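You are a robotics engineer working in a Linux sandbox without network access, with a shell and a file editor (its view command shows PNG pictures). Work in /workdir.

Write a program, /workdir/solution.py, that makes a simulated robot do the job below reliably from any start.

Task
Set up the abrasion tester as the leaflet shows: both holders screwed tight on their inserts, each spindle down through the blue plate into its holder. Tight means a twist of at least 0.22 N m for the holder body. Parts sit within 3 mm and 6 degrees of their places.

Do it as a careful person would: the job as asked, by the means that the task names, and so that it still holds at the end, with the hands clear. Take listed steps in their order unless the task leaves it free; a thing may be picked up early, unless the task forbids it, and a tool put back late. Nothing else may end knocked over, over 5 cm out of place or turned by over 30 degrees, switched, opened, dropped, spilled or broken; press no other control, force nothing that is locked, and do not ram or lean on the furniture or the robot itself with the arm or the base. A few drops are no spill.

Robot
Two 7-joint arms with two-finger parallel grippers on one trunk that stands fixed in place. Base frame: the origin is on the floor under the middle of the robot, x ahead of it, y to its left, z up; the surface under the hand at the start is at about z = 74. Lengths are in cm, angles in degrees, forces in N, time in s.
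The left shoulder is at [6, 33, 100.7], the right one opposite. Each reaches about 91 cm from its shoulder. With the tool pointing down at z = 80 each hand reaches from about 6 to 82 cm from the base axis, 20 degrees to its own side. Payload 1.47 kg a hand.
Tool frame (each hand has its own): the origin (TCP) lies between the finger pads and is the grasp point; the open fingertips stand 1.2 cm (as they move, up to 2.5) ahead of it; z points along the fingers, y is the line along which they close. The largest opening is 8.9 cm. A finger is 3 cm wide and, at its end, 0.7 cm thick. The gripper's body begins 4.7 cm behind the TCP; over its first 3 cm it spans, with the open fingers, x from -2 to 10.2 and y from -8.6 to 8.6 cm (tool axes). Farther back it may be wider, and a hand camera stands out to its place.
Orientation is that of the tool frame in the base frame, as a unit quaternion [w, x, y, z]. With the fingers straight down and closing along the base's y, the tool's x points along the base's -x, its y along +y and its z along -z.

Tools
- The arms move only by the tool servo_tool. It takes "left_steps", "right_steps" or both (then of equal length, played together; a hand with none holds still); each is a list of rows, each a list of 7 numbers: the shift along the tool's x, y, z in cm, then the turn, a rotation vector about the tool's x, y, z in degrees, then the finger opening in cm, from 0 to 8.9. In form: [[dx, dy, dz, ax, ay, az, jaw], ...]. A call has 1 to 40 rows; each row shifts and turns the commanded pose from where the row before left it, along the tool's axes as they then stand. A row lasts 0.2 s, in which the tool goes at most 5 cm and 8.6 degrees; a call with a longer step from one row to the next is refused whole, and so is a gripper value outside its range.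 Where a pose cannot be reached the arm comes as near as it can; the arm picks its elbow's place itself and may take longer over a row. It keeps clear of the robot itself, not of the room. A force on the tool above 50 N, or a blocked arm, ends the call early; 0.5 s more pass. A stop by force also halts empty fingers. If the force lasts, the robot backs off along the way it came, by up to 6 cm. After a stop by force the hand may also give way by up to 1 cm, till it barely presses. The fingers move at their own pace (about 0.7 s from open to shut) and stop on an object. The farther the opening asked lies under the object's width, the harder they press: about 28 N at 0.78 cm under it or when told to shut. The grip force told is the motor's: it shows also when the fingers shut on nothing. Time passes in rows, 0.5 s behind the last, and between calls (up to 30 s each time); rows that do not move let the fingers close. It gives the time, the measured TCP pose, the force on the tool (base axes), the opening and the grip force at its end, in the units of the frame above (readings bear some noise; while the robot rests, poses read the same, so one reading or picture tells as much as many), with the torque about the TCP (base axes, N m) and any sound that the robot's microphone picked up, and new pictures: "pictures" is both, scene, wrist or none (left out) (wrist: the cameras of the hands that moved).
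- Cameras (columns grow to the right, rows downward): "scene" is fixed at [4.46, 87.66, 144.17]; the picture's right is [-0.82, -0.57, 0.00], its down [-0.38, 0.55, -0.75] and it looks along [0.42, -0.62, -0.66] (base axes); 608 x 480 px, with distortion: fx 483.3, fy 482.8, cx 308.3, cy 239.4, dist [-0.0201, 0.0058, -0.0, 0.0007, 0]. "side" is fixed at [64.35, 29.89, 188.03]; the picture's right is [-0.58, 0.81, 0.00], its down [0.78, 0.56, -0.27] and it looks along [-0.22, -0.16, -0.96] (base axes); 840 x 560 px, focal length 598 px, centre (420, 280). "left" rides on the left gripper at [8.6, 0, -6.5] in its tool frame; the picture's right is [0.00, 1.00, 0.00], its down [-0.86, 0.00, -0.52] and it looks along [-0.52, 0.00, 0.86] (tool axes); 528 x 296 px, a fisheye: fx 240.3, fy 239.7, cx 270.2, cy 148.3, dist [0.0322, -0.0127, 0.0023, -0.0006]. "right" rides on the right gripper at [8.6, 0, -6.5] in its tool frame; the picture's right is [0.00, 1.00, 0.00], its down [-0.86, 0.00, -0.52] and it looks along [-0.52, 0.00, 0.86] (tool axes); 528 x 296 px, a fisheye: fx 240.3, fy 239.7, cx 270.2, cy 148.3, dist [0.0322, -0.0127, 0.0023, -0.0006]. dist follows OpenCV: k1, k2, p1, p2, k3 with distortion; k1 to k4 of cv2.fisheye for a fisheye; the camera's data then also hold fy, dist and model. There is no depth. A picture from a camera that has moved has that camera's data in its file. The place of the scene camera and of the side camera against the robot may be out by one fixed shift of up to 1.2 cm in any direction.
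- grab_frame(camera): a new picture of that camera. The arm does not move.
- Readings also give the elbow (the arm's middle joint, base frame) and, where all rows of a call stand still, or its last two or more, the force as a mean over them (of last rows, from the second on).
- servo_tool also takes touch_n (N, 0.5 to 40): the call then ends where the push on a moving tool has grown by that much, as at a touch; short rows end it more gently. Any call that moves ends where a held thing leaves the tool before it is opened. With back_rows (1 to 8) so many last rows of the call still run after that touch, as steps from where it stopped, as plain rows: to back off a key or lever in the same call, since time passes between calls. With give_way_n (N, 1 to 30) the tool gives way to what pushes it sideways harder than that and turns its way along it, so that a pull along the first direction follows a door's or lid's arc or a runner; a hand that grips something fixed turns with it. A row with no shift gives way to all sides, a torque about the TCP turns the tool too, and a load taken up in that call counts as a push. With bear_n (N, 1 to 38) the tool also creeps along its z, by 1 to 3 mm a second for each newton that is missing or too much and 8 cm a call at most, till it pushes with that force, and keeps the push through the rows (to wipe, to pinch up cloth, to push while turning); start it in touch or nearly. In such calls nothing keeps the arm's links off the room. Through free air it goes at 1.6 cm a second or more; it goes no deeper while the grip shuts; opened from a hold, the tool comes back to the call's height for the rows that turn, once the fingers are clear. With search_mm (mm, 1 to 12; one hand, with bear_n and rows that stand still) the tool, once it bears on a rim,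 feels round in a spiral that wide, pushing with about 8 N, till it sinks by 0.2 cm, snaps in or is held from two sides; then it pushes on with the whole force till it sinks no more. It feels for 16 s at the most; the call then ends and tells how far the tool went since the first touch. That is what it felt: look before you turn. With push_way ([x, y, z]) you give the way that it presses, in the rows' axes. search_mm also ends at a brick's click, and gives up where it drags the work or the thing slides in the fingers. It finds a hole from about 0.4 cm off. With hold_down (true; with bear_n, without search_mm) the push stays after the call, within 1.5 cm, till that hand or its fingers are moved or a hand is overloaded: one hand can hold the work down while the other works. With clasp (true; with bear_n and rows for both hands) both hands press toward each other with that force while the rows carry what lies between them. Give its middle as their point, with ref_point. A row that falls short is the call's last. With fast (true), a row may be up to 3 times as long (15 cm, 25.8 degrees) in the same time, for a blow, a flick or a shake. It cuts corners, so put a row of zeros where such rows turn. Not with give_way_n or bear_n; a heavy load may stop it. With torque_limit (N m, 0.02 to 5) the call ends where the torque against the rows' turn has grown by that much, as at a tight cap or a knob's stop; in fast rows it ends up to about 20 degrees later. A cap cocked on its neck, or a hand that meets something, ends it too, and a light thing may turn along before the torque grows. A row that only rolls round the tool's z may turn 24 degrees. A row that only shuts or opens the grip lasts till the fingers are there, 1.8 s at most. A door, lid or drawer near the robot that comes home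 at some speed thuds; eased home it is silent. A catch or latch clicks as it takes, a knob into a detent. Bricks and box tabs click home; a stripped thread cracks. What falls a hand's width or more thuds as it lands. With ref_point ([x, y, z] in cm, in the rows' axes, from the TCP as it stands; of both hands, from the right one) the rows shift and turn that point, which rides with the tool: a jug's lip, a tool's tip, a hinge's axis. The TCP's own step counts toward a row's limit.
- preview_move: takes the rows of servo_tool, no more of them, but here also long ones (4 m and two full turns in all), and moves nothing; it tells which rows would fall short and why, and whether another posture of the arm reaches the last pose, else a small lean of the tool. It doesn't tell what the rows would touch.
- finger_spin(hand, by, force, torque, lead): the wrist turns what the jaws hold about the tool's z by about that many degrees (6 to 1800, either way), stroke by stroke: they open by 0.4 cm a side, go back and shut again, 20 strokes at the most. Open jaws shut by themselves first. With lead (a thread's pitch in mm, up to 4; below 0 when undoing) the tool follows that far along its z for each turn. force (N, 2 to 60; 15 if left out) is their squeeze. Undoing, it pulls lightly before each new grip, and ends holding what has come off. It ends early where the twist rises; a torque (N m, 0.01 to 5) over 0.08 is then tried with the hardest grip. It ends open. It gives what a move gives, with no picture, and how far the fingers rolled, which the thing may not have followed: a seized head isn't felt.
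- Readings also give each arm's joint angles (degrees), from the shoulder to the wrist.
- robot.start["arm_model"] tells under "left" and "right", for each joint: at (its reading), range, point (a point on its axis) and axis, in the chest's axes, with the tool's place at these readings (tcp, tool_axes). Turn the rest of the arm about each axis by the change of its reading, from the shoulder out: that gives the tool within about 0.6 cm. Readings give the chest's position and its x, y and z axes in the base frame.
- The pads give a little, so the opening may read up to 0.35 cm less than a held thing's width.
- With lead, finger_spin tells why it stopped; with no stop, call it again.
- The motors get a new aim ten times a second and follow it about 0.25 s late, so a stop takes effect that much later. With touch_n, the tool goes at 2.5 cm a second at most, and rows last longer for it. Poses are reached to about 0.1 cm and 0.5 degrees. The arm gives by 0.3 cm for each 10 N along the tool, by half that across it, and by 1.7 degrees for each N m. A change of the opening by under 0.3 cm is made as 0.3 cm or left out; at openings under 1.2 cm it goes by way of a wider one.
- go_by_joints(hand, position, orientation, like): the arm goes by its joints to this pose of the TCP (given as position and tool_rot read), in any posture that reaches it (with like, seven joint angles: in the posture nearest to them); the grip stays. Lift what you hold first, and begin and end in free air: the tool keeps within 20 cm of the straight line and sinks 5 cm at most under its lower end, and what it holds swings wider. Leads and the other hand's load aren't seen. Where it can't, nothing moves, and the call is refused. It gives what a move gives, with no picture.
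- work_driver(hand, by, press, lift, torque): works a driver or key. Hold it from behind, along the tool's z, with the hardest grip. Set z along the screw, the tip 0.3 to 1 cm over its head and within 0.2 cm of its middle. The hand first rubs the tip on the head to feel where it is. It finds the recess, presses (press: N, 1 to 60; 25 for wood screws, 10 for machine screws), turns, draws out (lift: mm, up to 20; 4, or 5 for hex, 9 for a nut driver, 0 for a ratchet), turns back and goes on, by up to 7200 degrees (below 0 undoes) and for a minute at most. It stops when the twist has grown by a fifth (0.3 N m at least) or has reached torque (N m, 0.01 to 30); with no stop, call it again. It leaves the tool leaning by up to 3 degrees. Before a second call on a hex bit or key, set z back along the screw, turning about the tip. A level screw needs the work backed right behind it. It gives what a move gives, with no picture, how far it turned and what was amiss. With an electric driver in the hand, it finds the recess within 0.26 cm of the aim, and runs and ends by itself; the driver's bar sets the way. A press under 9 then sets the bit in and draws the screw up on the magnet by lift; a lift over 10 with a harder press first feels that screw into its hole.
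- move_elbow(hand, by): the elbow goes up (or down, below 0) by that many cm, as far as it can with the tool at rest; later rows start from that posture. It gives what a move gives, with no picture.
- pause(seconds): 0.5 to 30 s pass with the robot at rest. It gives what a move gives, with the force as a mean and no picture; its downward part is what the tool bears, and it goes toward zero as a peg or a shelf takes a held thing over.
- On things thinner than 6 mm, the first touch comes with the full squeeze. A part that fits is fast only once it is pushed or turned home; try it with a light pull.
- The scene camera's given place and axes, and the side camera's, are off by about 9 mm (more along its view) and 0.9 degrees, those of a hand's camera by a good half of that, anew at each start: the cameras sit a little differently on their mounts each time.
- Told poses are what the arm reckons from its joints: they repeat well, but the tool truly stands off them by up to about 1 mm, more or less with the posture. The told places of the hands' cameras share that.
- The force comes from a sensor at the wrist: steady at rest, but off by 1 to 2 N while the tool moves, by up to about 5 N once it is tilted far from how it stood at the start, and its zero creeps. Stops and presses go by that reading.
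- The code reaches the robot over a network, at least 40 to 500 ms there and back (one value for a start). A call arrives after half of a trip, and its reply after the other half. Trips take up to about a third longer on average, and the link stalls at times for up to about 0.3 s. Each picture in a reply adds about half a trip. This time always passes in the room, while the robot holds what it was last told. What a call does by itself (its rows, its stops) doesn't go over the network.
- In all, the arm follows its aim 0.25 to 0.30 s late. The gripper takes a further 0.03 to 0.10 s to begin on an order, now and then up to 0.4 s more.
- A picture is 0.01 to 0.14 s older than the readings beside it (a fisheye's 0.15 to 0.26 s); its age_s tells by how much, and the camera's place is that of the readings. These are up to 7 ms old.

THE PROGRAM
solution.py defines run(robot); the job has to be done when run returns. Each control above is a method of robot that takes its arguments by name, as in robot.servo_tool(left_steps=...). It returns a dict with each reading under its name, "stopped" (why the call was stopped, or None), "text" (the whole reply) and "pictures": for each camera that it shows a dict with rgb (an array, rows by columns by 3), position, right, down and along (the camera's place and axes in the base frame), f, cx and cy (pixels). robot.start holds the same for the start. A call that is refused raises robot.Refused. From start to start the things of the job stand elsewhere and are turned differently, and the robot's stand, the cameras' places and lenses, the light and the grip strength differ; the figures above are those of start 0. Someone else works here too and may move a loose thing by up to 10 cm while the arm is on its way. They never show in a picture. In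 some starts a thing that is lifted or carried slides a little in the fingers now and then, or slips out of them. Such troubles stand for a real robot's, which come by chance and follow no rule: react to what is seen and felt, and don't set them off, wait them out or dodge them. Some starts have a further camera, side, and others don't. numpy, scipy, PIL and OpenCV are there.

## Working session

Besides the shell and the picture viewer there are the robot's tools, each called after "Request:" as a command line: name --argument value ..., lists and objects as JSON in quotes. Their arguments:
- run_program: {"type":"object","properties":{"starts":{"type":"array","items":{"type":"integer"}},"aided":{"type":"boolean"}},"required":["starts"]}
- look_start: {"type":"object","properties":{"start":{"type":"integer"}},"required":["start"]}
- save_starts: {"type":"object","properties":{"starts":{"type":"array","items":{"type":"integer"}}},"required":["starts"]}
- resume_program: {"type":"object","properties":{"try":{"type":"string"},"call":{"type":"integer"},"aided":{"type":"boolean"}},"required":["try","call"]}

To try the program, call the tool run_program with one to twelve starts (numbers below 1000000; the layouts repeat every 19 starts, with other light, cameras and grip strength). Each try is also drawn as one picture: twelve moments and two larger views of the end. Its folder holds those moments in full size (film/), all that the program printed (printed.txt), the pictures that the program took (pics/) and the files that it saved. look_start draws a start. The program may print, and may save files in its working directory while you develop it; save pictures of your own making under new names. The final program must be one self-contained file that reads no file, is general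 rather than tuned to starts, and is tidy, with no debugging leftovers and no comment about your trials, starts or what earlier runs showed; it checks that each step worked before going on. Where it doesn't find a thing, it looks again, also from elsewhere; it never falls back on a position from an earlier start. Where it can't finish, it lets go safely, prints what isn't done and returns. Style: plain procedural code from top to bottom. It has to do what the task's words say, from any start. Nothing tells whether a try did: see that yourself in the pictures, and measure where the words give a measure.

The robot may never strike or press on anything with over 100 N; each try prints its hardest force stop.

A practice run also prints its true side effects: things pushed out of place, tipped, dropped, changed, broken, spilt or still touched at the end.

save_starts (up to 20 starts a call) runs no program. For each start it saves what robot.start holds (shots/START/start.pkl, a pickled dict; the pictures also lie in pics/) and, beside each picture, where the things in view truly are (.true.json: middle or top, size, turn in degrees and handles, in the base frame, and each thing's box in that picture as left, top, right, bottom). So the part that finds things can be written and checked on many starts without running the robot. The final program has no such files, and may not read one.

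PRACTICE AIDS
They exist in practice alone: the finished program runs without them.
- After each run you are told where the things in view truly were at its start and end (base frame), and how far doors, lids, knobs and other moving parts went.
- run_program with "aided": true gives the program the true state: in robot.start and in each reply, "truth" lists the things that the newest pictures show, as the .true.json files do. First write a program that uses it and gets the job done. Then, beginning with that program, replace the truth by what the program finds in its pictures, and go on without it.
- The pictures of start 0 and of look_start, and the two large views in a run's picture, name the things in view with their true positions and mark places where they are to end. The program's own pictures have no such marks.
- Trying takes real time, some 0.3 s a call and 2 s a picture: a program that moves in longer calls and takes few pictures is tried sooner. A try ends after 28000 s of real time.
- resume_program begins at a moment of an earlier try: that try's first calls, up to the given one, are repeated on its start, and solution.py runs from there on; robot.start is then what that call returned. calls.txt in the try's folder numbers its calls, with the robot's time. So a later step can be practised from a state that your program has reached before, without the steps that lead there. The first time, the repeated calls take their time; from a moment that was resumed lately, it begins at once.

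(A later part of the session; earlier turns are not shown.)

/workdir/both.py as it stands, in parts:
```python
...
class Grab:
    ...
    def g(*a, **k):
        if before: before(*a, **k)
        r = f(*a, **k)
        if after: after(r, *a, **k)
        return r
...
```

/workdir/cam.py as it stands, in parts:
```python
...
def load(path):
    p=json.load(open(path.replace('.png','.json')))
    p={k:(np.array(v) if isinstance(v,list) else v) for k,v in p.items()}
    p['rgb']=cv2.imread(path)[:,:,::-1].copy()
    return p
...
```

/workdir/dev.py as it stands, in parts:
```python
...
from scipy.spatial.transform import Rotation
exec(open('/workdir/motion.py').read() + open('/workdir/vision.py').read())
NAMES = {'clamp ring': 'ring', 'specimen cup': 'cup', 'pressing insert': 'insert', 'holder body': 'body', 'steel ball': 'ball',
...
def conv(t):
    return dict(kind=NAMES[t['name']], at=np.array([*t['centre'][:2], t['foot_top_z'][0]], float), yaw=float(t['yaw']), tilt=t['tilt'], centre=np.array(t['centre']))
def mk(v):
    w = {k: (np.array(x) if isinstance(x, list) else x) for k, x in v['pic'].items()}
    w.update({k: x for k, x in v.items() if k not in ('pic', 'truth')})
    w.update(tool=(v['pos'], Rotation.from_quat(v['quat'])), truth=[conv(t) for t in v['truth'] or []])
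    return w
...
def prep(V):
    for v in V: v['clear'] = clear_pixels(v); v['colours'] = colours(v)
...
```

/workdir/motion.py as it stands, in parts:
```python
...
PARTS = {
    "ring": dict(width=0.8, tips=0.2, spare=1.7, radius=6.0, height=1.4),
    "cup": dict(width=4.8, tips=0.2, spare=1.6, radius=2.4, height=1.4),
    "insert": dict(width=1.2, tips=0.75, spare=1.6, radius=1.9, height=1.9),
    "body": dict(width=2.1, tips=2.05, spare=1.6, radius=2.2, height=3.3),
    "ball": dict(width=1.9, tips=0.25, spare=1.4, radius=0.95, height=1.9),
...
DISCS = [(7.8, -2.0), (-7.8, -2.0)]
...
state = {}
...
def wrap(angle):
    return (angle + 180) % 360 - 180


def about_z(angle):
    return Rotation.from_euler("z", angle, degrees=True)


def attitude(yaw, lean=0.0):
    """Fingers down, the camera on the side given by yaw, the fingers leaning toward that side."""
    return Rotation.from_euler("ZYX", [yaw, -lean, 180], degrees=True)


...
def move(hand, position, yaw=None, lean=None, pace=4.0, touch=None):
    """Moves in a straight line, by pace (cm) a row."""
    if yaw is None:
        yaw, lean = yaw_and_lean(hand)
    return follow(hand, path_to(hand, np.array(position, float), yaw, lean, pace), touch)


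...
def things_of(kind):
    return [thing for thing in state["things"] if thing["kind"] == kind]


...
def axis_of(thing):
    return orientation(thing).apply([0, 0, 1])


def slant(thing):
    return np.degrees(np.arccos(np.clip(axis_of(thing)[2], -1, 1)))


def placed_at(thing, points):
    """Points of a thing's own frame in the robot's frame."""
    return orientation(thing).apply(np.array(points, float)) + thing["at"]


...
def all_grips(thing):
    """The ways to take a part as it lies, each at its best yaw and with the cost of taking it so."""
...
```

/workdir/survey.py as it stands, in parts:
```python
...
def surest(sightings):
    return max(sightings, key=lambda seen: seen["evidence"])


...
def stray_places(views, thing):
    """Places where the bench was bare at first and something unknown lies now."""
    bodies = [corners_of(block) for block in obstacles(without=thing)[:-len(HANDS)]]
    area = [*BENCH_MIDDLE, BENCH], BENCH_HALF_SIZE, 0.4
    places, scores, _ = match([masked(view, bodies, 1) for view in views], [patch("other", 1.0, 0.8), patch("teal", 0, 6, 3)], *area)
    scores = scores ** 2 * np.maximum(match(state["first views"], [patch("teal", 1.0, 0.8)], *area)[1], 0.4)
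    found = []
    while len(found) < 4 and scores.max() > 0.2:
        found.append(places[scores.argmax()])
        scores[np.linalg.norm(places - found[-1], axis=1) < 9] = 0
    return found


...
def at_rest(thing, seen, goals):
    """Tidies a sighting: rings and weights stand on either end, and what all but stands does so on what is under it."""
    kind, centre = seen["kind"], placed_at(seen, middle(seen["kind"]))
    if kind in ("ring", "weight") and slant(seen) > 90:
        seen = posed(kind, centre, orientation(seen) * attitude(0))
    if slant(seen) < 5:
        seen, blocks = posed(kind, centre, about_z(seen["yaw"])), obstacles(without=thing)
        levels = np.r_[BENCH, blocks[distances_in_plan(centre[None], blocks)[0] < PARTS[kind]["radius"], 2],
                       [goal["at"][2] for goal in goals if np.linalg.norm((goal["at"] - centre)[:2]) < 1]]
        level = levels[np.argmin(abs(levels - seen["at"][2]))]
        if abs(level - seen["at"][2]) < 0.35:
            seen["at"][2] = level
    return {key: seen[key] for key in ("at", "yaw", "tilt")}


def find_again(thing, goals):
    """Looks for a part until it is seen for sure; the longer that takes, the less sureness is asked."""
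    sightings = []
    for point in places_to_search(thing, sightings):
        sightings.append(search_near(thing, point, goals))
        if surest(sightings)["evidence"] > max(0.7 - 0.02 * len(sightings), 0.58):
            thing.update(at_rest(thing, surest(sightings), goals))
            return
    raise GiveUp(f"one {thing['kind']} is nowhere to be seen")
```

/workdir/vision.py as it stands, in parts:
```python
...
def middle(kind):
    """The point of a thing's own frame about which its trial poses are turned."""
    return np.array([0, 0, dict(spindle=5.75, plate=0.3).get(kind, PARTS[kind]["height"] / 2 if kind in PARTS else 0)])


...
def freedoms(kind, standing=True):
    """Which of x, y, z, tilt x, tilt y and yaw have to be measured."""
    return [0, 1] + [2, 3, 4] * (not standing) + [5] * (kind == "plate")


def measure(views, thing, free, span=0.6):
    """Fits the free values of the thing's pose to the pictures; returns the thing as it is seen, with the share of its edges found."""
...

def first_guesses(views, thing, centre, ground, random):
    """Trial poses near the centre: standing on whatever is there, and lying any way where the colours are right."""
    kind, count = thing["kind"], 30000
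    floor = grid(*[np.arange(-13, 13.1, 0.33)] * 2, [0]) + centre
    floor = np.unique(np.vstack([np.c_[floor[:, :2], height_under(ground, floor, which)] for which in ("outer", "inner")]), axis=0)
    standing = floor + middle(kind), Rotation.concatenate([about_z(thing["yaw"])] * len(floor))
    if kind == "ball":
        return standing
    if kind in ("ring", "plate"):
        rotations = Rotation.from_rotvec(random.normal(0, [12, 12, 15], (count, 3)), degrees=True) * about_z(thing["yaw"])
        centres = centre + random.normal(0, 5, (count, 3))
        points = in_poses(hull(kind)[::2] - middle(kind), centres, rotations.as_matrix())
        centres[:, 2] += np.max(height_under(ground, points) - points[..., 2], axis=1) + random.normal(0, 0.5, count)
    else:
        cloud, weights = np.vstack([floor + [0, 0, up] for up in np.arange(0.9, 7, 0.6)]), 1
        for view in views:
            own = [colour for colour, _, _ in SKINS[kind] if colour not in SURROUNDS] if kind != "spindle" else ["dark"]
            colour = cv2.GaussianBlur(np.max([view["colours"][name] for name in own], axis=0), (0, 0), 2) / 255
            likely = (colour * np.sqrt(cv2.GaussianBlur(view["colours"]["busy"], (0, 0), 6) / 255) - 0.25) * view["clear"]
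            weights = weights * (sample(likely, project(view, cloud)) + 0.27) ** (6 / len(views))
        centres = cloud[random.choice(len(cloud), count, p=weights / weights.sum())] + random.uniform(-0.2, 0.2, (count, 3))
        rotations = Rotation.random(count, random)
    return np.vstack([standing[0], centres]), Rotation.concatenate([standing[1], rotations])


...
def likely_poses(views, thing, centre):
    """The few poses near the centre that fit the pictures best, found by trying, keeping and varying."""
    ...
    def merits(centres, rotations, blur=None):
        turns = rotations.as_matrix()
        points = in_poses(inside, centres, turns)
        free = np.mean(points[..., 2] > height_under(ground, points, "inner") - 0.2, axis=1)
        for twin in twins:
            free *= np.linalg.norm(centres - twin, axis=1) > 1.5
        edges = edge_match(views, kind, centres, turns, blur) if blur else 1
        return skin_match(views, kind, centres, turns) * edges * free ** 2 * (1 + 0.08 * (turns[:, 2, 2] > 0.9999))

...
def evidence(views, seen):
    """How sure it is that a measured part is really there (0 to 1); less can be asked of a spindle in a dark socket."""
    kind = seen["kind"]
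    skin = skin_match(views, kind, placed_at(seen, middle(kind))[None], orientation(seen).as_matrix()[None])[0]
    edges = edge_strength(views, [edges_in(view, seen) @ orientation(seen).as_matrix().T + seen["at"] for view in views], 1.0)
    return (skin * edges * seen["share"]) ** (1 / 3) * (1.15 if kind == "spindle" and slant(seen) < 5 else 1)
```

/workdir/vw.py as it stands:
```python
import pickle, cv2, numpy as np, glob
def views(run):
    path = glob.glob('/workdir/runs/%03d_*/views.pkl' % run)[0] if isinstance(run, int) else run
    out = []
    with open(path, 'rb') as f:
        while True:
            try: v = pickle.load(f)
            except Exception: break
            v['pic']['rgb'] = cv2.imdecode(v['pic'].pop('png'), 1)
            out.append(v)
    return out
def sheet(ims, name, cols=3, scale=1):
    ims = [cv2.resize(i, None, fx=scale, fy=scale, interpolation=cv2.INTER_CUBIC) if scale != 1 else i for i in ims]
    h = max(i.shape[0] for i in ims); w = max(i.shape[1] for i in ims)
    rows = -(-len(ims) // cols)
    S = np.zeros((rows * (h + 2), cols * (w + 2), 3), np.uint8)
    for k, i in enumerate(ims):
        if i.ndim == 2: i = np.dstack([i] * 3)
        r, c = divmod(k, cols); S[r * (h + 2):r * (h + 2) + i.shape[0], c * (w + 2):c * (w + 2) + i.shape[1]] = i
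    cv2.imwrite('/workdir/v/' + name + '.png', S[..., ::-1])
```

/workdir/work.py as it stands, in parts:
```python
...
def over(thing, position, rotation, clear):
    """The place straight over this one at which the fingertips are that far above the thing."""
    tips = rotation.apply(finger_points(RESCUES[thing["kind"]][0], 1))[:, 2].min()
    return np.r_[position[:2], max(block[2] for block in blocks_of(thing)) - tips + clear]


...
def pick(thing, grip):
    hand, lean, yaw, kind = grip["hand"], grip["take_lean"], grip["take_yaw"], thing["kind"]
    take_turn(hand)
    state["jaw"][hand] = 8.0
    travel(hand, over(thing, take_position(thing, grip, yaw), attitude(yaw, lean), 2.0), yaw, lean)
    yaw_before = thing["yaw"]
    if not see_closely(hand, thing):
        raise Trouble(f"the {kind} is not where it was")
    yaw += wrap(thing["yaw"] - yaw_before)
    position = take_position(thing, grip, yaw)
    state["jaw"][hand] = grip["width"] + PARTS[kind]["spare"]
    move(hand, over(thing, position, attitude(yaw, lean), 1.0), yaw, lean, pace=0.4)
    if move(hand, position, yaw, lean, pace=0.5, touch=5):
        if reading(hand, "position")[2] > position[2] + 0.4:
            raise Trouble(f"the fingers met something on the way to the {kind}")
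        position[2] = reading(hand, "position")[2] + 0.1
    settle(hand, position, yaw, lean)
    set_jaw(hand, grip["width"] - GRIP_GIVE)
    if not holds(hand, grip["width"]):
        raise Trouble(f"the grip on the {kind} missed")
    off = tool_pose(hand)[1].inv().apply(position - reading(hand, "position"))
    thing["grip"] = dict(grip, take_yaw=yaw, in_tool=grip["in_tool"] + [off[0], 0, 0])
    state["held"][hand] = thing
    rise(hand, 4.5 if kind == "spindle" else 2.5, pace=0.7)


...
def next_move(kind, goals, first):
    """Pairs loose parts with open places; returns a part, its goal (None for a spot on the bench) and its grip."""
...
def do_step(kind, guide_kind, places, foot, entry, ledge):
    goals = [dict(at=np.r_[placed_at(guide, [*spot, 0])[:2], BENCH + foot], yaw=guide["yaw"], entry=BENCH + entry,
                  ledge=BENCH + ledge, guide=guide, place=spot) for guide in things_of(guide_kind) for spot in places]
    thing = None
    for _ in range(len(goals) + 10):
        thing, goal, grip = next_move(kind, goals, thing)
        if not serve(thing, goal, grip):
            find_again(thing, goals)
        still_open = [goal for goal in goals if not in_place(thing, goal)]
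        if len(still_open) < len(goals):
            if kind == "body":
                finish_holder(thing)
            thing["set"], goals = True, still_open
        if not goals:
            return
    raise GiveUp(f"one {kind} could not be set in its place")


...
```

```bash
cd /workdir && cat y6.py two.sh; python - <<'E'
import pickle
S=pickle.load(open('samples.pkl','rb'))
print(len(S), S[0].keys() if isinstance(S[0],dict) else type(S[0]))
E
cat samples.py; cat u8.py
```

```text
from samples import *
import sys
exec(open('survey.py').read()+open('work.py').read())
np.set_printoptions(precision=1,suppress=True,linewidth=200)
S=pickle.load(open('samples.pkl','rb'))
class R: start=pickle.load(open('shots/0/start.pkl','rb'))
import os
found=pickle.load(open('found%s.pkl'%sys.argv[1],'rb')) if os.path.exists('found%s.pkl'%sys.argv[1]) else {}
for i in range(int(sys.argv[1]),len(S),2):
    s=S[i]; state.update(s['state']); state['robot']=R; kind=s['kind']; c=np.array(s['true']['centre'])
    state['misses']=[]; state['first places']=[t['at'] for t in views('runs/031_start%s/views.pkl'%s['run'])[30]['state']['things'] if t['kind'] in PARTS and t['at'][2]<74.3] if 0 else [np.r_[t['centre'][:2],74] for t in s['views'][0]['truth'] if NAMES[t['name']] in PARTS and t['centre'][2]<76 and t['centre'][2]>70]
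    thing=dict(kind=kind,yaw=s['true']['yaw']+10 if kind=='plate' else 0,at=c)
    if i not in found:
        V=use(s)[-4:]; state['misses']=[]
        centre=s['start'] if len(s['views'])==4 else np.r_[c[:2]+[2,-1.5],74]
        C=[measure(V,g,freedoms(kind,kind=='ball'),0) for g in likely_poses(V,thing,centre)]
        found[i]=surest([dict(m,evidence=evidence(V,m)) for m in C])
    m=found[i]; err=np.linalg.norm(placed_at(m,[0,0,PARTS[kind]['height']/2])-c)
    head='%d %s %d z%.1f ev %.2f err %.2f'%(i,kind,s['true']['tilt'],c[2],m['evidence'],err)
    if err>.5: print(head,'LOST'); continue
    thing.update(at_rest(thing,m,[])); 
    state['things']=[t for t in state['things'] if not t.get('gone') and not (t['kind']==kind and not t.get('set'))]+[thing]
    base=things_of('base')[0]; step=[x for x in STEPS if x[0]==kind][0]
    spots=step[2] if step[1]=='base' else DISCS if step[1]=='cup' else [(x,y+.9) for x,y in BUSHINGS]
    goals=[dict(at=np.r_[placed_at(base,[*spots[0],0])[:2],74+step[3]],yaw=base['yaw'],ledge=74+step[5])]
    t=time.time()
    try:
        _,goal,g=next_move(kind,goals,None)
        print(head,'->',g['hand'][0],'lean %.0f/%.0f'%(g['take_lean'],g['lean']),g['pad'],'aside %.0f'%g['leave_lean'] if goal is None else 'direct','cost %.1f %.0fs'%(g['cost'],time.time()-t),flush=True)
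    except GiveUp as e: print(head,'GIVEUP',flush=True)
pickle.dump(found,open('found%s.pkl'%sys.argv[1],'wb'))
export OMP_NUM_THREADS=1 OPENBLAS_NUM_THREADS=1; python $1 0 > o0.txt 2>&1 & python $1 1 > o1.txt 2>&1; wait; cat o0.txt o1.txt | sort -k2,2 -k1,1n
75 dict_keys(['run', 'call', 'kind', 'start', 'true', 'views', 'state'])
from dev import *
def load_samples():
    out=[]
    for f in sorted(glob.glob('/workdir/runs/031_*/views.pkl')):
        V=views(f); groups={}
        for v in V:
            s=v['state'].get('sample')
            if s and v['tag']=='view_of': groups.setdefault(s[3],[]).append(v)
        for n,g in groups.items():
            kind,start,before,_=g[0]['state']['sample']
            olds=[x['centre'] for x in before if NAMES[x['name']]==kind]
            now=[x for x in g[-1]['truth'] if NAMES[x['name']]==kind]
            if not now: continue
            t=max(now,key=lambda x:min([np.linalg.norm(np.subtract(x['centre'],o)) for o in olds] or [0]))
            if t['centre'][2]<70: continue
            out.append(dict(run=f.split('/')[-2][-2:],call=n,kind=kind,start=start,true=t,views=g,state=g[-1]['state']))
    return out
def use(s):
    state.update(s['state']); V=[mk(v) for v in s['views']]; prep(V); return V
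if __name__=='__main__':
    S=load_samples(); print(len(S))
    for s in S:
        for v in s['views']:
            v.pop('state',None)
    pickle.dump(S,open('samples.pkl','wb'))
    ims=[]
    for i,s in enumerate(S):
        V=use(s); im=zoom(V[-4],s['true']['centre'],h=64,sc=1); im=im.copy()
        cv2.putText(im,'%d %s %d'%(i,s['kind'][:4],s['true']['tilt']),(2,12),0,.42,(255,255,0),1); ims.append(im)
    sheet(ims,'a',12)
from dev import *
import json
class Rb: pass
exec(open('survey.py').read())
from collections import Counter
C = Counter()
for f in FS:
    V = [mk(v) for v in views(f)[:1]]
    T = [{k: x for k, x in t.items() if k != "tilt"} for t in V[0]["truth"]]
    rb = Rb(); rb.start = pickle.load(open('shots/0/start.pkl', 'rb')); 
    state.update(robot=rb, things=T, misses=[])
    base = [t for t in T if t['kind'] == 'base'][0]
    line_ = []
    for kind, guide, places, foot, entry, ledge in STEPS:
        places = DISCS if guide != 'base' else places
        loose = [t for t in T if t['kind'] == kind]
        goals = [dict(at=placed_at(base, [x, y, foot]), yaw=base['yaw'], ledge=74 + ledge) for x, y in places]
        G = {(i, j): upright_grip(t, g) for i, t in enumerate(loose) for j, g in enumerate(goals)}
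        p = min(itertools.permutations(range(len(goals)), len(loose)), key=lambda p: sum(min(G[i, j]['cost'], 50) for i, j in enumerate(p)))
        for i, j in enumerate(p):
            g = G[i, j]; loose[i].update(at=goals[j]['at'], yaw=base['yaw'])
            if g['cost'] > 3 or g['lean'] > 12: line_.append('%s:%s%s/%.0f' % (kind, g.get('hand', '-')[0], g.get('lean'), g['cost']) + ('L' if g.get('width') == 5.2 else ''))
    print(f[14:25], ' '.join(line_))
```

```bash
cd /workdir && cat > z6.py <<'E'
import glob,re,collections
T=collections.defaultdict(list);F=collections.defaultdict(list)
for f in sorted(glob.glob('runs/03[3-9]_*/out.txt')):
    kind=None
    for l in open(f):
        m=re.search(r' plan (\w+)',l)
        if m: kind=m.group(1)
        m=re.search(r' search \[.*?\] \[(.*?)\] ev (\S+) err \[(.*?)\]',l)
        if m:
            e=sum(float(x)**2 for x in m.group(3).split())**.5; p=[float(x) for x in m.group(1).split()]
            if e<.7: T[kind].append(float(m.group(2)))
            elif kind!='body' and p[0]<66: F[kind].append(float(m.group(2)))
for k in T: print(k,'true',sorted(T[k])[:12],len(T[k]),'\n   false',sorted(F[k])[::-1][:12],len(F[k]))
E
python z6.py; cat o0.txt o1.txt | sort -k2,2 -k1,1n | awk '{print $1,$2,$3,$4,$6,$8,$9,$10,$11,$12}' | column -c 200
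```

```text
cup true [0.68, 0.76, 0.77, 0.78, 0.79, 0.79, 0.79, 0.79, 0.8, 0.8, 0.8, 0.8] 21 
   false [0.61] 1
ball true [0.63, 0.64, 0.66, 0.67, 0.67, 0.67, 0.68, 0.69, 0.7, 0.7, 0.7, 0.7] 20 
   false [0.61, 0.61, 0.61, 0.6, 0.6, 0.6, 0.6, 0.6, 0.6, 0.6, 0.6, 0.59] 33
insert true [0.79, 0.79, 0.81, 0.83, 0.84, 0.84, 0.84, 0.85, 0.85, 0.85, 0.85] 11 
   false [] 0
body true [0.74, 0.76, 0.76, 0.77, 0.78, 0.78, 0.79, 0.79, 0.79, 0.8, 0.81, 0.81] 16 
   false [] 0
ring true [0.72, 0.74, 0.77, 0.77, 0.78, 0.8, 0.82, 0.83, 0.83, 0.83, 0.84, 0.85] 18 
   false [0.72, 0.63, 0.62, 0.62, 0.61, 0.6, 0.6, 0.6, 0.6, 0.6, 0.6, 0.6] 44
plate true [0.63, 0.78, 0.78, 0.79, 0.79, 0.79, 0.8, 0.8, 0.81, 0.82] 10 
   false [] 0
weight true [0.77, 0.82, 0.86, 0.86, 0.86, 0.87, 0.88] 7 
   false [0.53] 1
spindle true [0.73, 0.75, 0.75, 0.75, 0.75, 0.78] 6 
   false [0.56, 0.52, 0.52, 0.52, 0.52, 0.51, 0.51, 0.5, 0.49, 0.48, 0.48, 0.47] 18bash: column: command not found
```

```bash
cd /workdir && cat o0.txt o1.txt | sort -k6,6n | head -24 | cut -c1-120; grep -E "ring" runs/039_start91/out.txt | head -24 | cut -c1-170
```

```text
29 weight 0 z85.4 ev 0.48 err 1.52 LOST
66 cup 90 z76.4 ev 0.54 err 15.72 LOST
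5 ball 28 z78.3 ev 0.55 err 13.11 LOST
68 insert 0 z79.7 ev 0.57 err 8.00 LOST
40 cup 90 z76.4 ev 0.61 err 0.13 -> l lean -15/75 [-0.9  0.   1.6] aside 45 cost 6.9 3s
30 spindle 42 z77.8 ev 0.63 err 0.12 GIVEUP
1 cup 80 z81.1 ev 0.65 err 0.09 -> l lean 45/-35 [0.9 0.  1.9] aside -30 cost 12.4 2s
19 cup 59 z76.4 ev 0.65 err 0.14 -> l lean 0/59 [-0.9  0.   1. ] aside 30 cost 7.1 3s
51 ball 19 z78.3 ev 0.66 err 0.26 -> l lean 0/0 [0.  0.  2.5] direct cost 3.6 1s
23 cup 68 z76.5 ev 0.67 err 0.09 -> r lean 45/-23 [0.9 0.  1.9] aside -23 cost 8.8 2s
27 spindle 90 z79.8 ev 0.68 err 0.13 -> l lean -15/75 [0.  0.  1.8] direct cost 6.2 0s
28 spindle 52 z87.3 ev 0.68 err 0.12 -> l lean 15/-37 [0.  0.  1.2] direct cost 1.5 1s
46 spindle 84 z79.8 ev 0.68 err 0.10 GIVEUP
70 ball 63 z74.9 ev 0.68 err 0.10 GIVEUP
11 spindle 84 z75.0 ev 0.69 err 0.10 -> r lean 45/-37 [0.  0.  2.1] direct cost 17.4 1s
53 ball 69 z74.9 ev 0.69 err 0.12 GIVEUP
44 ball 38 z74.9 ev 0.70 err 0.20 GIVEUP
20 spindle 84 z75.0 ev 0.71 err 0.20 -> r lean 45/-40 [0.  0.  2.1] direct cost 5.2 0s
55 spindle 84 z75.0 ev 0.71 err 0.11 -> r lean 0/84 [0.  0.  1.8] direct cost 10.4 1s
59 spindle 84 z85.0 ev 0.71 err 0.18 GIVEUP
57 spindle 84 z75.0 ev 0.72 err 0.16 -> l lean 0/86 [0.  0.  1.8] direct cost 4.9 1s
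61 spindle 84 z75.0 ev 0.72 err 0.15 -> r lean -30/53 [0.  0.  1.8] direct cost 5.3 1s
7 spindle 84 z75.0 ev 0.72 err 0.11 -> l lean -15/-98 [0.  0.  1.8] aside -15 cost 4.2 1s
37 spindle 84 z75.0 ev 0.73 err 0.09 -> l lean -15/68 [0.  0.  1.8] direct cost 3.6 1s
69 153 plan ring [42.8 63.  74. ] slant 0 [48.4 23.5 77.4] left lean 0/0 pad [0.   0.   2.48] yaws 30 340 cost 0.0
75 191   see see_closely ring [ 0.11 -0.04  0.  ] sh 0.95 ev 0.77 err [ 0.06 -0.04  0.  ] tilt 0/0
80 201 DROPPED ring row 6 [46.03 40.99 84.86]
80 201 TROUBLE the ring slipped out
84 209 MOVED clamp ring [42.8, 63.0, 74.7] [44.7, 50.8, 75.6] 9
90 222 found ring [44.75 50.67 74.9 ] slant 9
90 222 plan ring [44.7 50.7 74.9] slant 9 ASIDE [39.2 67.3 76.7] lean 1 left lean -7/1 pad [0.   0.   1.78] yaws 415 40 cost 1.7
93 242   see see_closely ring [-0.03  0.02  0.  ] sh 0.78 ev 0.75 err [ 0.05 -0.   -0.  ] tilt 9/9
104 267 MOVED clamp ring [44.7, 50.8, 75.6] [42.9, 63.1, 74.7] 0
110 280 found ring [42.91 63.11 74.  ] slant 0
110 280 plan ring [42.9 63.1 74. ] slant 0 [32.8 23.1 77.4] left lean 0/0 pad [0.   0.   2.48] yaws 30 40 cost 0.4
113 295   see see_closely ring [-0.01 -0.02  0.  ] sh 0.94 ev 0.75 err [ 0.   -0.02  0.  ] tilt 0/0
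130 323   see see_closely ring [0.06 0.01 0.  ] sh 0.80 ev 0.78 err [ 0.06 -0.01  0.  ] tilt 0/0
130 323 plan ring [42.8 44.  74. ] slant 0 [48.4 23.5 77.4] left lean 0/0 pad [0.   0.   2.48] yaws 30 300 cost 0.1
133 329   see see_closely ring [ 0.07 -0.05  0.  ] sh 0.87 ev 0.76 err [ 0.02 -0.05  0.  ] tilt 0/0
141 343 DROPPED ring row 10 [48.16 34.94 89.17]
141 343 TROUBLE the ring slipped out
144 350 MOVED clamp ring [42.8, 44.0, 74.7] [45.6, 34.5, 79.8] 68
193 470 found ring [30.36 23.08 82.83] slant 46
193 470 plan ring [30.4 23.1 82.8] slant 46 ASIDE [49.1 -5.3 77. ] lean -7 right lean 30/-16 pad [0.   0.   1.18] yaws 2 0 cost 2.8
197 495   see see_closely ring [ 0.09 -0.18  0.  ] sh 0.43 ev 0.33 err [-2.86 -0.11  5.21] tilt 46/0
197 495 TROUBLE the ring is not where it was
277 705 found ring [33.17 23.09 78.8 ] slant 0
277 705 plan ring [33.2 23.1 78.8] slant 0 [48.4 23.5 77.4] left lean 0/0 pad [0.   0.   2.48] yaws 30 340 cost 0.4
```

```bash
cd /workdir && sed -n '/^14[1-9] /p;/^1[5-9][0-9] /p' runs/039_start91/out.txt | cut -c1-170; cat > z7.py <<'E'
from dev import *
V=[v for v in views('runs/039_start91/views.pkl') if 142<=v['call']<=193]
print([(v['call'],v['tag']) for v in V])
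sheet([v['pic']['rgb'] for v in V[:4]+V[-4:]],'a',2)
E
python z7.py
```

```text
141 343 DROPPED ring row 10 [48.16 34.94 89.17]
141 343 TROUBLE the ring slipped out
144 350 MOVED clamp ring [42.8, 44.0, 74.7] [45.6, 34.5, 79.8] 68
150 363  search [45.7 29.9] [32.98 22.55 78.73] ev 0.63 err [ 0.18 -0.42  1.33] tilt 2/0
158 390  search [33.  22.5] [32.55 23.32 78.48] ev 0.60 err [-0.22  0.3   1.08] tilt 3/0
160 407 go_by_joints left [-24. -20. -24. 125.  -8.  73.   7.] [-58. -19.   5. 126.   2.  72.  -2.] 1.7s
164 416 move_elbow right [-43.  11.  52. 108. -20.  35.  19.] [-43.  11.  52. 108. -20.  35.  19.] 1.1s
167 420 move_elbow right [  2.  32.  46.  81. -50.  58.  59.] [  7.  29.  37.  81. -44.  56.  57.] 1.2s
170 425 move_elbow right [ 12. -23.  43. 130. -13.  50.  61.] [ 24. -19.  32. 129. -20.  51.  66.] 1.3s
173 432 move_elbow right [  7. -30. -48. 125. -22.  77.  20.] [-13. -22. -33. 126. -13.  74.  12.] 1.4s
174 434 go_by_joints right [-13. -22. -33. 126. -13.  74.  12.] [-58. -18.   6. 126.   2.  72.  -2.] 1.8s
178 442 move_elbow left [-44.  12.  52. 108. -21.  36.  19.] [-44.  12.  52. 108. -21.  35.  19.] 1.1s
181 447 move_elbow left [-69.  22.  48.  96.  -5.  41. -24.] [-60.  19.  37.  96.   3.  40. -29.] 1.2s
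184 450  strays [[45.2, 36.6], [85.6, -5.4], [82.8, 35.4], [29.6, 81.0]]
186 457 move_elbow left [-97. -50.  67. 131.  46.  79.  54.] [-56. -19.  39. 134.  14.  61.  80.] 1.7s
193 470  search [45.2 36.6] [30.36 23.08 82.83] ev 0.72 err [-2.95  0.07  5.21] tilt 46/0
193 470 found ring [30.36 23.08 82.83] slant 46
193 470 plan ring [30.4 23.1 82.8] slant 46 ASIDE [49.1 -5.3 77. ] lean -7 right lean 30/-16 pad [0.   0.   1.18] yaws 2 0 cost 2.8
196 495 move_elbow right [ 32.  19.  48. 110. -51.  60. 104.] [ 50.  14.  26. 111. -44.  56. 100.] 1.3s
197 495   see see_closely ring [ 0.09 -0.18  0.  ] sh 0.43 ev 0.33 err [-2.86 -0.11  5.21] tilt 46/0
197 495 TROUBLE the ring is not where it was
[(144, 'view_of'), (146, 'view_of'), (148, 'view_of'), (150, 'view_of'), (152, 'view_of'), (154, 'view_of'), (156, 'view_of'), (158, 'view_of'), (162, 'view_of'), (165, 'view_of'), (168, 'view_of'), (171, 'view_of'), (176, 'view_of'), (179, 'view_of'), (182, 'view_of'), (184, 'view_of'), (187, 'view_of'), (189, 'view_of'), (191, 'view_of'), (193, 'view_of')]
```

View /workdir/v/a.png

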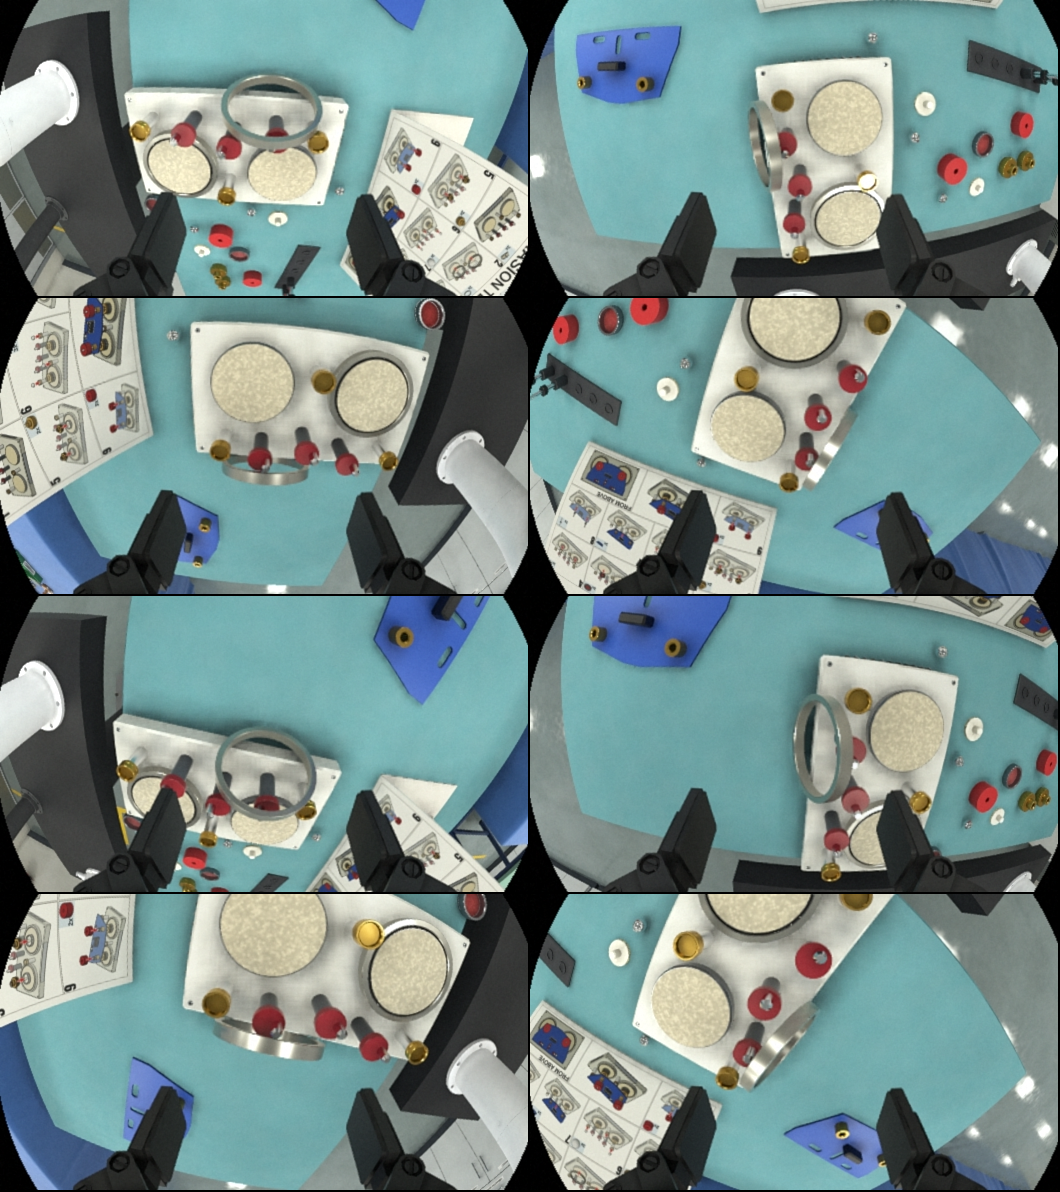

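```bash
cd /workdir && mkdir -p old/039 && cp motion.py vision.py survey.py work.py old/039/ && python - <<'E'
import re
def sub(f,a,b):
    s=open(f).read(); assert s.count(a)==1,(f,a,s.count(a)); open(f,'w').write(s.replace(a,b))
sub('vision.py','''        rotations = Rotation.from_rotvec(random.normal(0, [12, 12, 15], (count, 3)), degrees=True) * about_z(thing["yaw"])
''','''        spreads = np.array([[12, 12, 15], [50, 50, 15] if kind == "ring" else [20, 20, 35]])[np.arange(count) % 2]
        rotations = Rotation.from_rotvec(random.normal(0, spreads), degrees=True) * about_z(thing["yaw"])
''')
sub('vision.py','''def first_guesses(''','''def off_leaflet(points, kind):
    """Tells at which points the middle of a part can be: the leaflet only pictures the parts."""
    allowed = np.ones(len(points), bool)
    for leaflet in things_of("leaflet"):
        x, y, _ = about_z(-leaflet["yaw"]).apply(points - leaflet["at"]).T
        allowed &= (x < 0.3 + PARTS[kind]["radius"] / 2) | (abs(y) > 22)
    return allowed


def first_guesses(''')
sub('vision.py','''        for twin in twins:
            free *= np.linalg.norm(centres - twin, axis=1) > 1.5
''','''        free *= off_leaflet(centres, kind) & (np.linalg.norm((centres - centre)[:, :2], axis=1) < 16)
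        for twin in twins:
            free *= np.linalg.norm(centres - twin, axis=1) > max(PARTS[kind]["radius"] / 2, 1.5)
''')
sub('survey.py','''*area)[1], 0.4)
''','''*area)[1], 0.4) * off_leaflet(places, thing["kind"])
''')
sub('survey.py','''    if slant(seen) < 5:
''','''    if slant(seen) < (5 if kind in ("ring", "plate") else 8):
''')
sub('survey.py','len(sightings), 0.58)','len(sightings), 0.6)')
sub('work.py','''    for _ in range(len(goals) + 10):
''','''    for _ in range(12 * len(goals)):
''')
E
cat > z7.py <<'E'
from dev import *
exec(open('survey.py').read()+open('work.py').read())
np.set_printoptions(precision=2,suppress=True,linewidth=200)
class R: start=pickle.load(open('shots/%d/start.pkl'%(91%19),'rb'))
V=[v for v in views('runs/039_start91/views.pkl') if 142<=v['call']<=193]
for G,c in ((V[:4],[45.7,29.9,74]),(V[-4:],[45.2,36.6,74])):
    state.update(G[0]['state']); state['robot']=R; W=[mk(v) for v in G]; prep(W)
    thing=[t for t in things_of('ring') if not t.get('set')][0]
    t=time.time()
    C=[measure(W,g,freedoms('ring',False),0) for g in likely_poses(W,thing,np.array(c))]
    C=[dict(m,evidence=evidence(W,m)) for m in C]
    for m in C: print(placed_at(m,middle('ring')),slant(m),m['evidence'])
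    print(time.time()-t)
thing.update(at_rest(thing,surest(C),[]))
base=things_of('base')[0]
goals=[dict(at=np.r_[48.4,23.5,77.4],yaw=base['yaw'],ledge=78.8)]
print(axis_of(thing),[(g['hand'],g['take_lean'],round(g['lean']),round(g['cost'],1)) for g in all_grips(thing)])
print(next_move('ring',goals,None)[2])
E
python z7.py
```

```text
[45.68 34.45 79.81] 68.62801630591004 0.6939229840165481
[45.68 34.48 79.81] 68.37286834466076 0.6942474761256785
[45.69 34.35 79.75] 69.87292908133564 0.6847857144011504
[45.69 34.35 79.75] 69.89817188172891 0.6821998478387604
[32.02 24.93 86.8 ] 128.12499871269856 0.587947178481952
4.375656843185425
[45.66 34.55 79.87] 111.50953558236873 0.7237879512792966
[45.66 34.44 79.83] 68.7791491262221 0.7297930942619936
[45.66 34.55 79.87] 111.45007495413311 0.7253916463099411
[45.66 34.44 79.83] 68.79058843821531 0.7276620511854986
[45.66 34.53 79.87] 111.09956511575153 0.7393319153462112
4.21213173866272
[-0.03  0.93  0.36] [('left', -30, 39, np.float64(1.9)), ('left', -30, 38, np.float64(6.7)), ('left', 52, -17, np.float64(3.4)), ('left', 60, -9, np.float64(4.1))]
{'hand': 'left', 'width': 0.8, 'pad': array([0.  , 0.  , 1.78]), 'height': 0.85, 'aside': 5.6, 'lean': np.float64(38.90043488424848), 'take_lean': -30, 'in_tool': array([-0.53,  5.6 ,  2.44]), 'cost': np.float64(3.3976939592481337), 'take_yaw': np.float64(91.71085336737674), 'leave_yaw': 40, 'leave_lean': 30, 'leave_position': array([38.54, 66.78, 77.36])}
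```

```bash
cd /workdir && python - <<'E'
def sub(f,a,b):
    s=open(f).read(); assert s.count(a)==1,(f,a,s.count(a)); open(f,'w').write(s.replace(a,b))
sub('work.py','''    move(hand, over(thing, position, attitude(yaw, lean), 1.0), yaw, lean, pace=0.4)
    if move(hand, position, yaw, lean, pace=0.5, touch=5):
''','''    stops = [position + 2.5 * axis_of(thing)] * (kind == "ring" and slant(thing) > 1) + [position]
    move(hand, over(thing, stops[0], attitude(yaw, lean), 1.0), yaw, lean, pace=0.4)
    if any(move(hand, stop, yaw, lean, pace=0.5, touch=5) for stop in stops):
''')
E
cat > z8.py <<'E'
from dev import *
import sys
np.set_printoptions(precision=2,suppress=True,linewidth=200)
for f in sorted(glob.glob('runs/%s_*/views.pkl'%sys.argv[1])):
    with open(f,'rb') as h:
        while True:
            try: v=pickle.load(h)
            except Exception: break
    T=[conv(t) for t in v['truth'] or []]; T=[dict(t,deg=t.pop('tilt')) for t in T]
    base=[t for t in T if t['kind']=='base']
    if not base or sum(t['kind']=='weight' and t['centre'][2]>88 for t in T)<2: continue
    b=base[0]; out=[]
    for k in ('cup','plate','spindle','weight'):
        for t in T:
            if t['kind']==k:
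                p=about_z(-b['yaw']).apply(t['centre']-b['at'])[:2]
                d=p-(min(DISCS,key=lambda q:np.hypot(*(p-q))) if k!='plate' else (0,.9))
                out.append('%s %s %d'%(k[:2],d,t['deg'])+(' yaw %.1f'%wrap(t['yaw']-b['yaw']) if k=='plate' else ''))
    print(f[9:16],' '.join(out))
E
python z8.py '03[69]'
```

```text
start72 cu [-0.07  0.07] 0 cu [ 0.03 -0.07] 0 pl [ 0.03 -0.  ] 0 yaw -1.0 sp [ 0.03 -0.07] 0 sp [-0.07  0.17] 1 we [ 0.03 -0.07] 0 we [0.03 0.27] 1
start74 cu [-0.02  0.05] 0 cu [-0.05  0.14] 0 pl [0.07 0.1 ] 0 yaw 0.0 sp [0.08 0.05] 0 sp [-0.05  0.14] 0 we [0.08 0.05] 0 we [-0.05  0.14] 0
start76 cu [-0.02  0.05] 0 cu [ 0.04 -0.06] 0 pl [-0.04 -0.09] 0 yaw 1.0 sp [ 0.03 -0.16] 0 sp [-0.02  0.05] 0 we [-0.08 -0.26] 0 we [-0.01  0.15] 0
start78 cu [0. 0.] 0 cu [ 0. -0.] 0 pl [ 0.  -0.1] 0 yaw 0.0 sp [ 0.  -0.1] 1 sp [ 0. -0.] 0 we [-0.1 -0.2] 1 we [0.  0.1] 0
start79 cu [0.03 0.07] 0 cu [0.04 0.03] 0 pl [ 0.03 -0.  ] 0 yaw 0.0 sp [0.14 0.02] 0 sp [ 0.02 -0.03] 0 we [ 0.12 -0.03] 0 we [0.24 0.02] 0
start80 cu [-0.  0.] 0 cu [ 0. -0.] 0 pl [ 0. -0.] 0 yaw 0.0 sp [-0.  0.] 1 sp [ 0. -0.] 0 we [ 0. -0.] 0 we [0.1 0. ] 1
start82 cu [-0.05 -0.08] 0 cu [-0.09  0.18] 0 pl [-0.02  0.01] 0 yaw -1.0 sp [-0.19  0.19] 0 sp [-0.05 -0.08] 1 we [-0.15 -0.07] 1 we [-0.08  0.28] 0
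start83 cu [ 0.01 -0.03] 0 cu [0.04 0.02] 0 pl [ 0.03 -0.09] 0 yaw 0.0 sp [ 0.02 -0.13] 0 sp [ 0.05 -0.08] 0 we [ 0.06 -0.18] 0 we [ 0.02 -0.23] 0
start84 cu [-0.   0.1] 0 cu [-0. -0.] 0 pl [-0.1 -0. ] 0 yaw 0.0 sp [-0.1 -0. ] 1 sp [-0.1  0. ] 0 we [-0.1  0.1] 1 we [-0.1  0. ] 0
start85 cu [ 0.12 -0.03] 0 cu [-0.07 -0.07] 0 pl [ 0.03 -0.  ] 0 yaw 0.0 sp [-0.07  0.07] 3 sp [-0.07 -0.07] 0 we [-0.27  0.18] 3 we [0.04 0.03] 0
start86 cu [0.1 0.1] 0 cu [ 0.1 -0. ] 0 pl [0.  0.1] 0 yaw 0.0 sp [-0.   0.1] 1 sp [0.  0.1] 0 we [-0.  0.] 1 we [0.1 0.1] 0
start90 cu [0.01 0.15] 0 cu [0.05 0.14] 0 pl [0.03 0.1 ] 0 yaw 0.0 sp [0.01 0.15] 0 sp [-0.05  0.14] 0 we [0.01 0.15] 0 we [-0.05  0.14] 0
start92 cu [0.1 0. ] 0 cu [ 0.1 -0. ] 0 pl [ 0. -0.] 0 yaw 0.0 sp [0.  0.1] 1 sp [0. 0.] 0 we [0.  0.1] 1 we [0. 0.] 0
start95 cu [-0.06 -0.06] 0 cu [-0.12  0.06] 0 pl [-0.04 -0.09] 0 yaw 0.0 sp [-0.07 -0.16] 0 sp [-0.12 -0.04] 0 we [-0.12  0.06] 180 we [ 0.03 -0.16] 0
```

```bash
cd /workdir && ls shots/0 shots/0/pics | head -30; python -c "
import json,glob
f=glob.glob('shots/0/pics/*scene*.true.json')[0]
d=json.load(open(f)); print(json.dumps(d)[:1500])"; cat runs/039_start85/printed.txt | head -20
```

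```text
shots/0:
pics
start.pkl

shots/0/pics:
000_left.json
000_left.png
000_left.true.json
000_right.json
000_right.png
000_right.true.json
000_scene.json
000_scene.png
000_scene.true.json
000_side.json
000_side.png
000_side.true.json
{"time_s": 0.0, "things": [{"name": "abrasion tester base", "centre": [54.7, 18.5, 79.4], "size": [31.6, 18.6, 10.8], "yaw": -176.0, "tilt": 0, "foot_top_z": [74.0, 84.8], "box": [228, 159, 389, 267]}, {"name": "guide plate", "centre": [64.1, 45.0, 75.6], "size": [25.6, 13.2, 3.2], "yaw": -96.0, "tilt": 0, "foot_top_z": [74.0, 77.2], "box": [123, 224, 249, 309]}, {"name": "steel ball", "centre": [58.1, 1.4, 74.9], "size": [1.9, 1.9, 1.9], "yaw": 122.0, "tilt": 0, "foot_top_z": [74.0, 75.9], "box": [333, 173, 340, 180]}, {"name": "steel ball", "centre": [46.3, -20.2, 74.9], "size": [1.9, 1.9, 1.9], "yaw": -3.0, "tilt": 0, "foot_top_z": [74.0, 75.9], "box": [413, 150, 420, 158]}, {"name": "steel ball", "centre": [46.8, -24.1, 74.9], "size": [1.9, 1.9, 1.9], "yaw": -76.0, "tilt": 0, "foot_top_z": [74.0, 75.9], "box": [418, 144, 425, 151]}, {"name": "clamp ring", "centre": [43.1, 41.0, 74.7], "size": [12.0, 12.0, 1.4], "yaw": 9.0, "tilt": 0, "foot_top_z": [74.0, 75.4], "box": [259, 275, 322, 328]}, {"name": "specimen cup", "centre": [49.3, 0.4, 74.7], "size": [4.8, 4.8, 1.4], "yaw": 82.0, "tilt": 0, "foot_top_z": [74.0, 75.4], "box": [359, 180, 379, 195]}, {"name": "pressing insert", "centre": [40.1, 3.1, 74.9], "size": [3.8, 3.8, 1.9], "yaw": -174.0, "tilt": 0, "foot_top_z": [74.0, 75.9], "box": [388, 201, 405, 213]}, {"name": "spindle", "centre": [68.4, -17.7, 79.4], "size": [2.0, 2.0, 9.6], "yaw": -89.0, "tilt": 0, "foot_top_z": [74.6, 84.2], "box": [340, 104, 347, 127]}, {"na
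```

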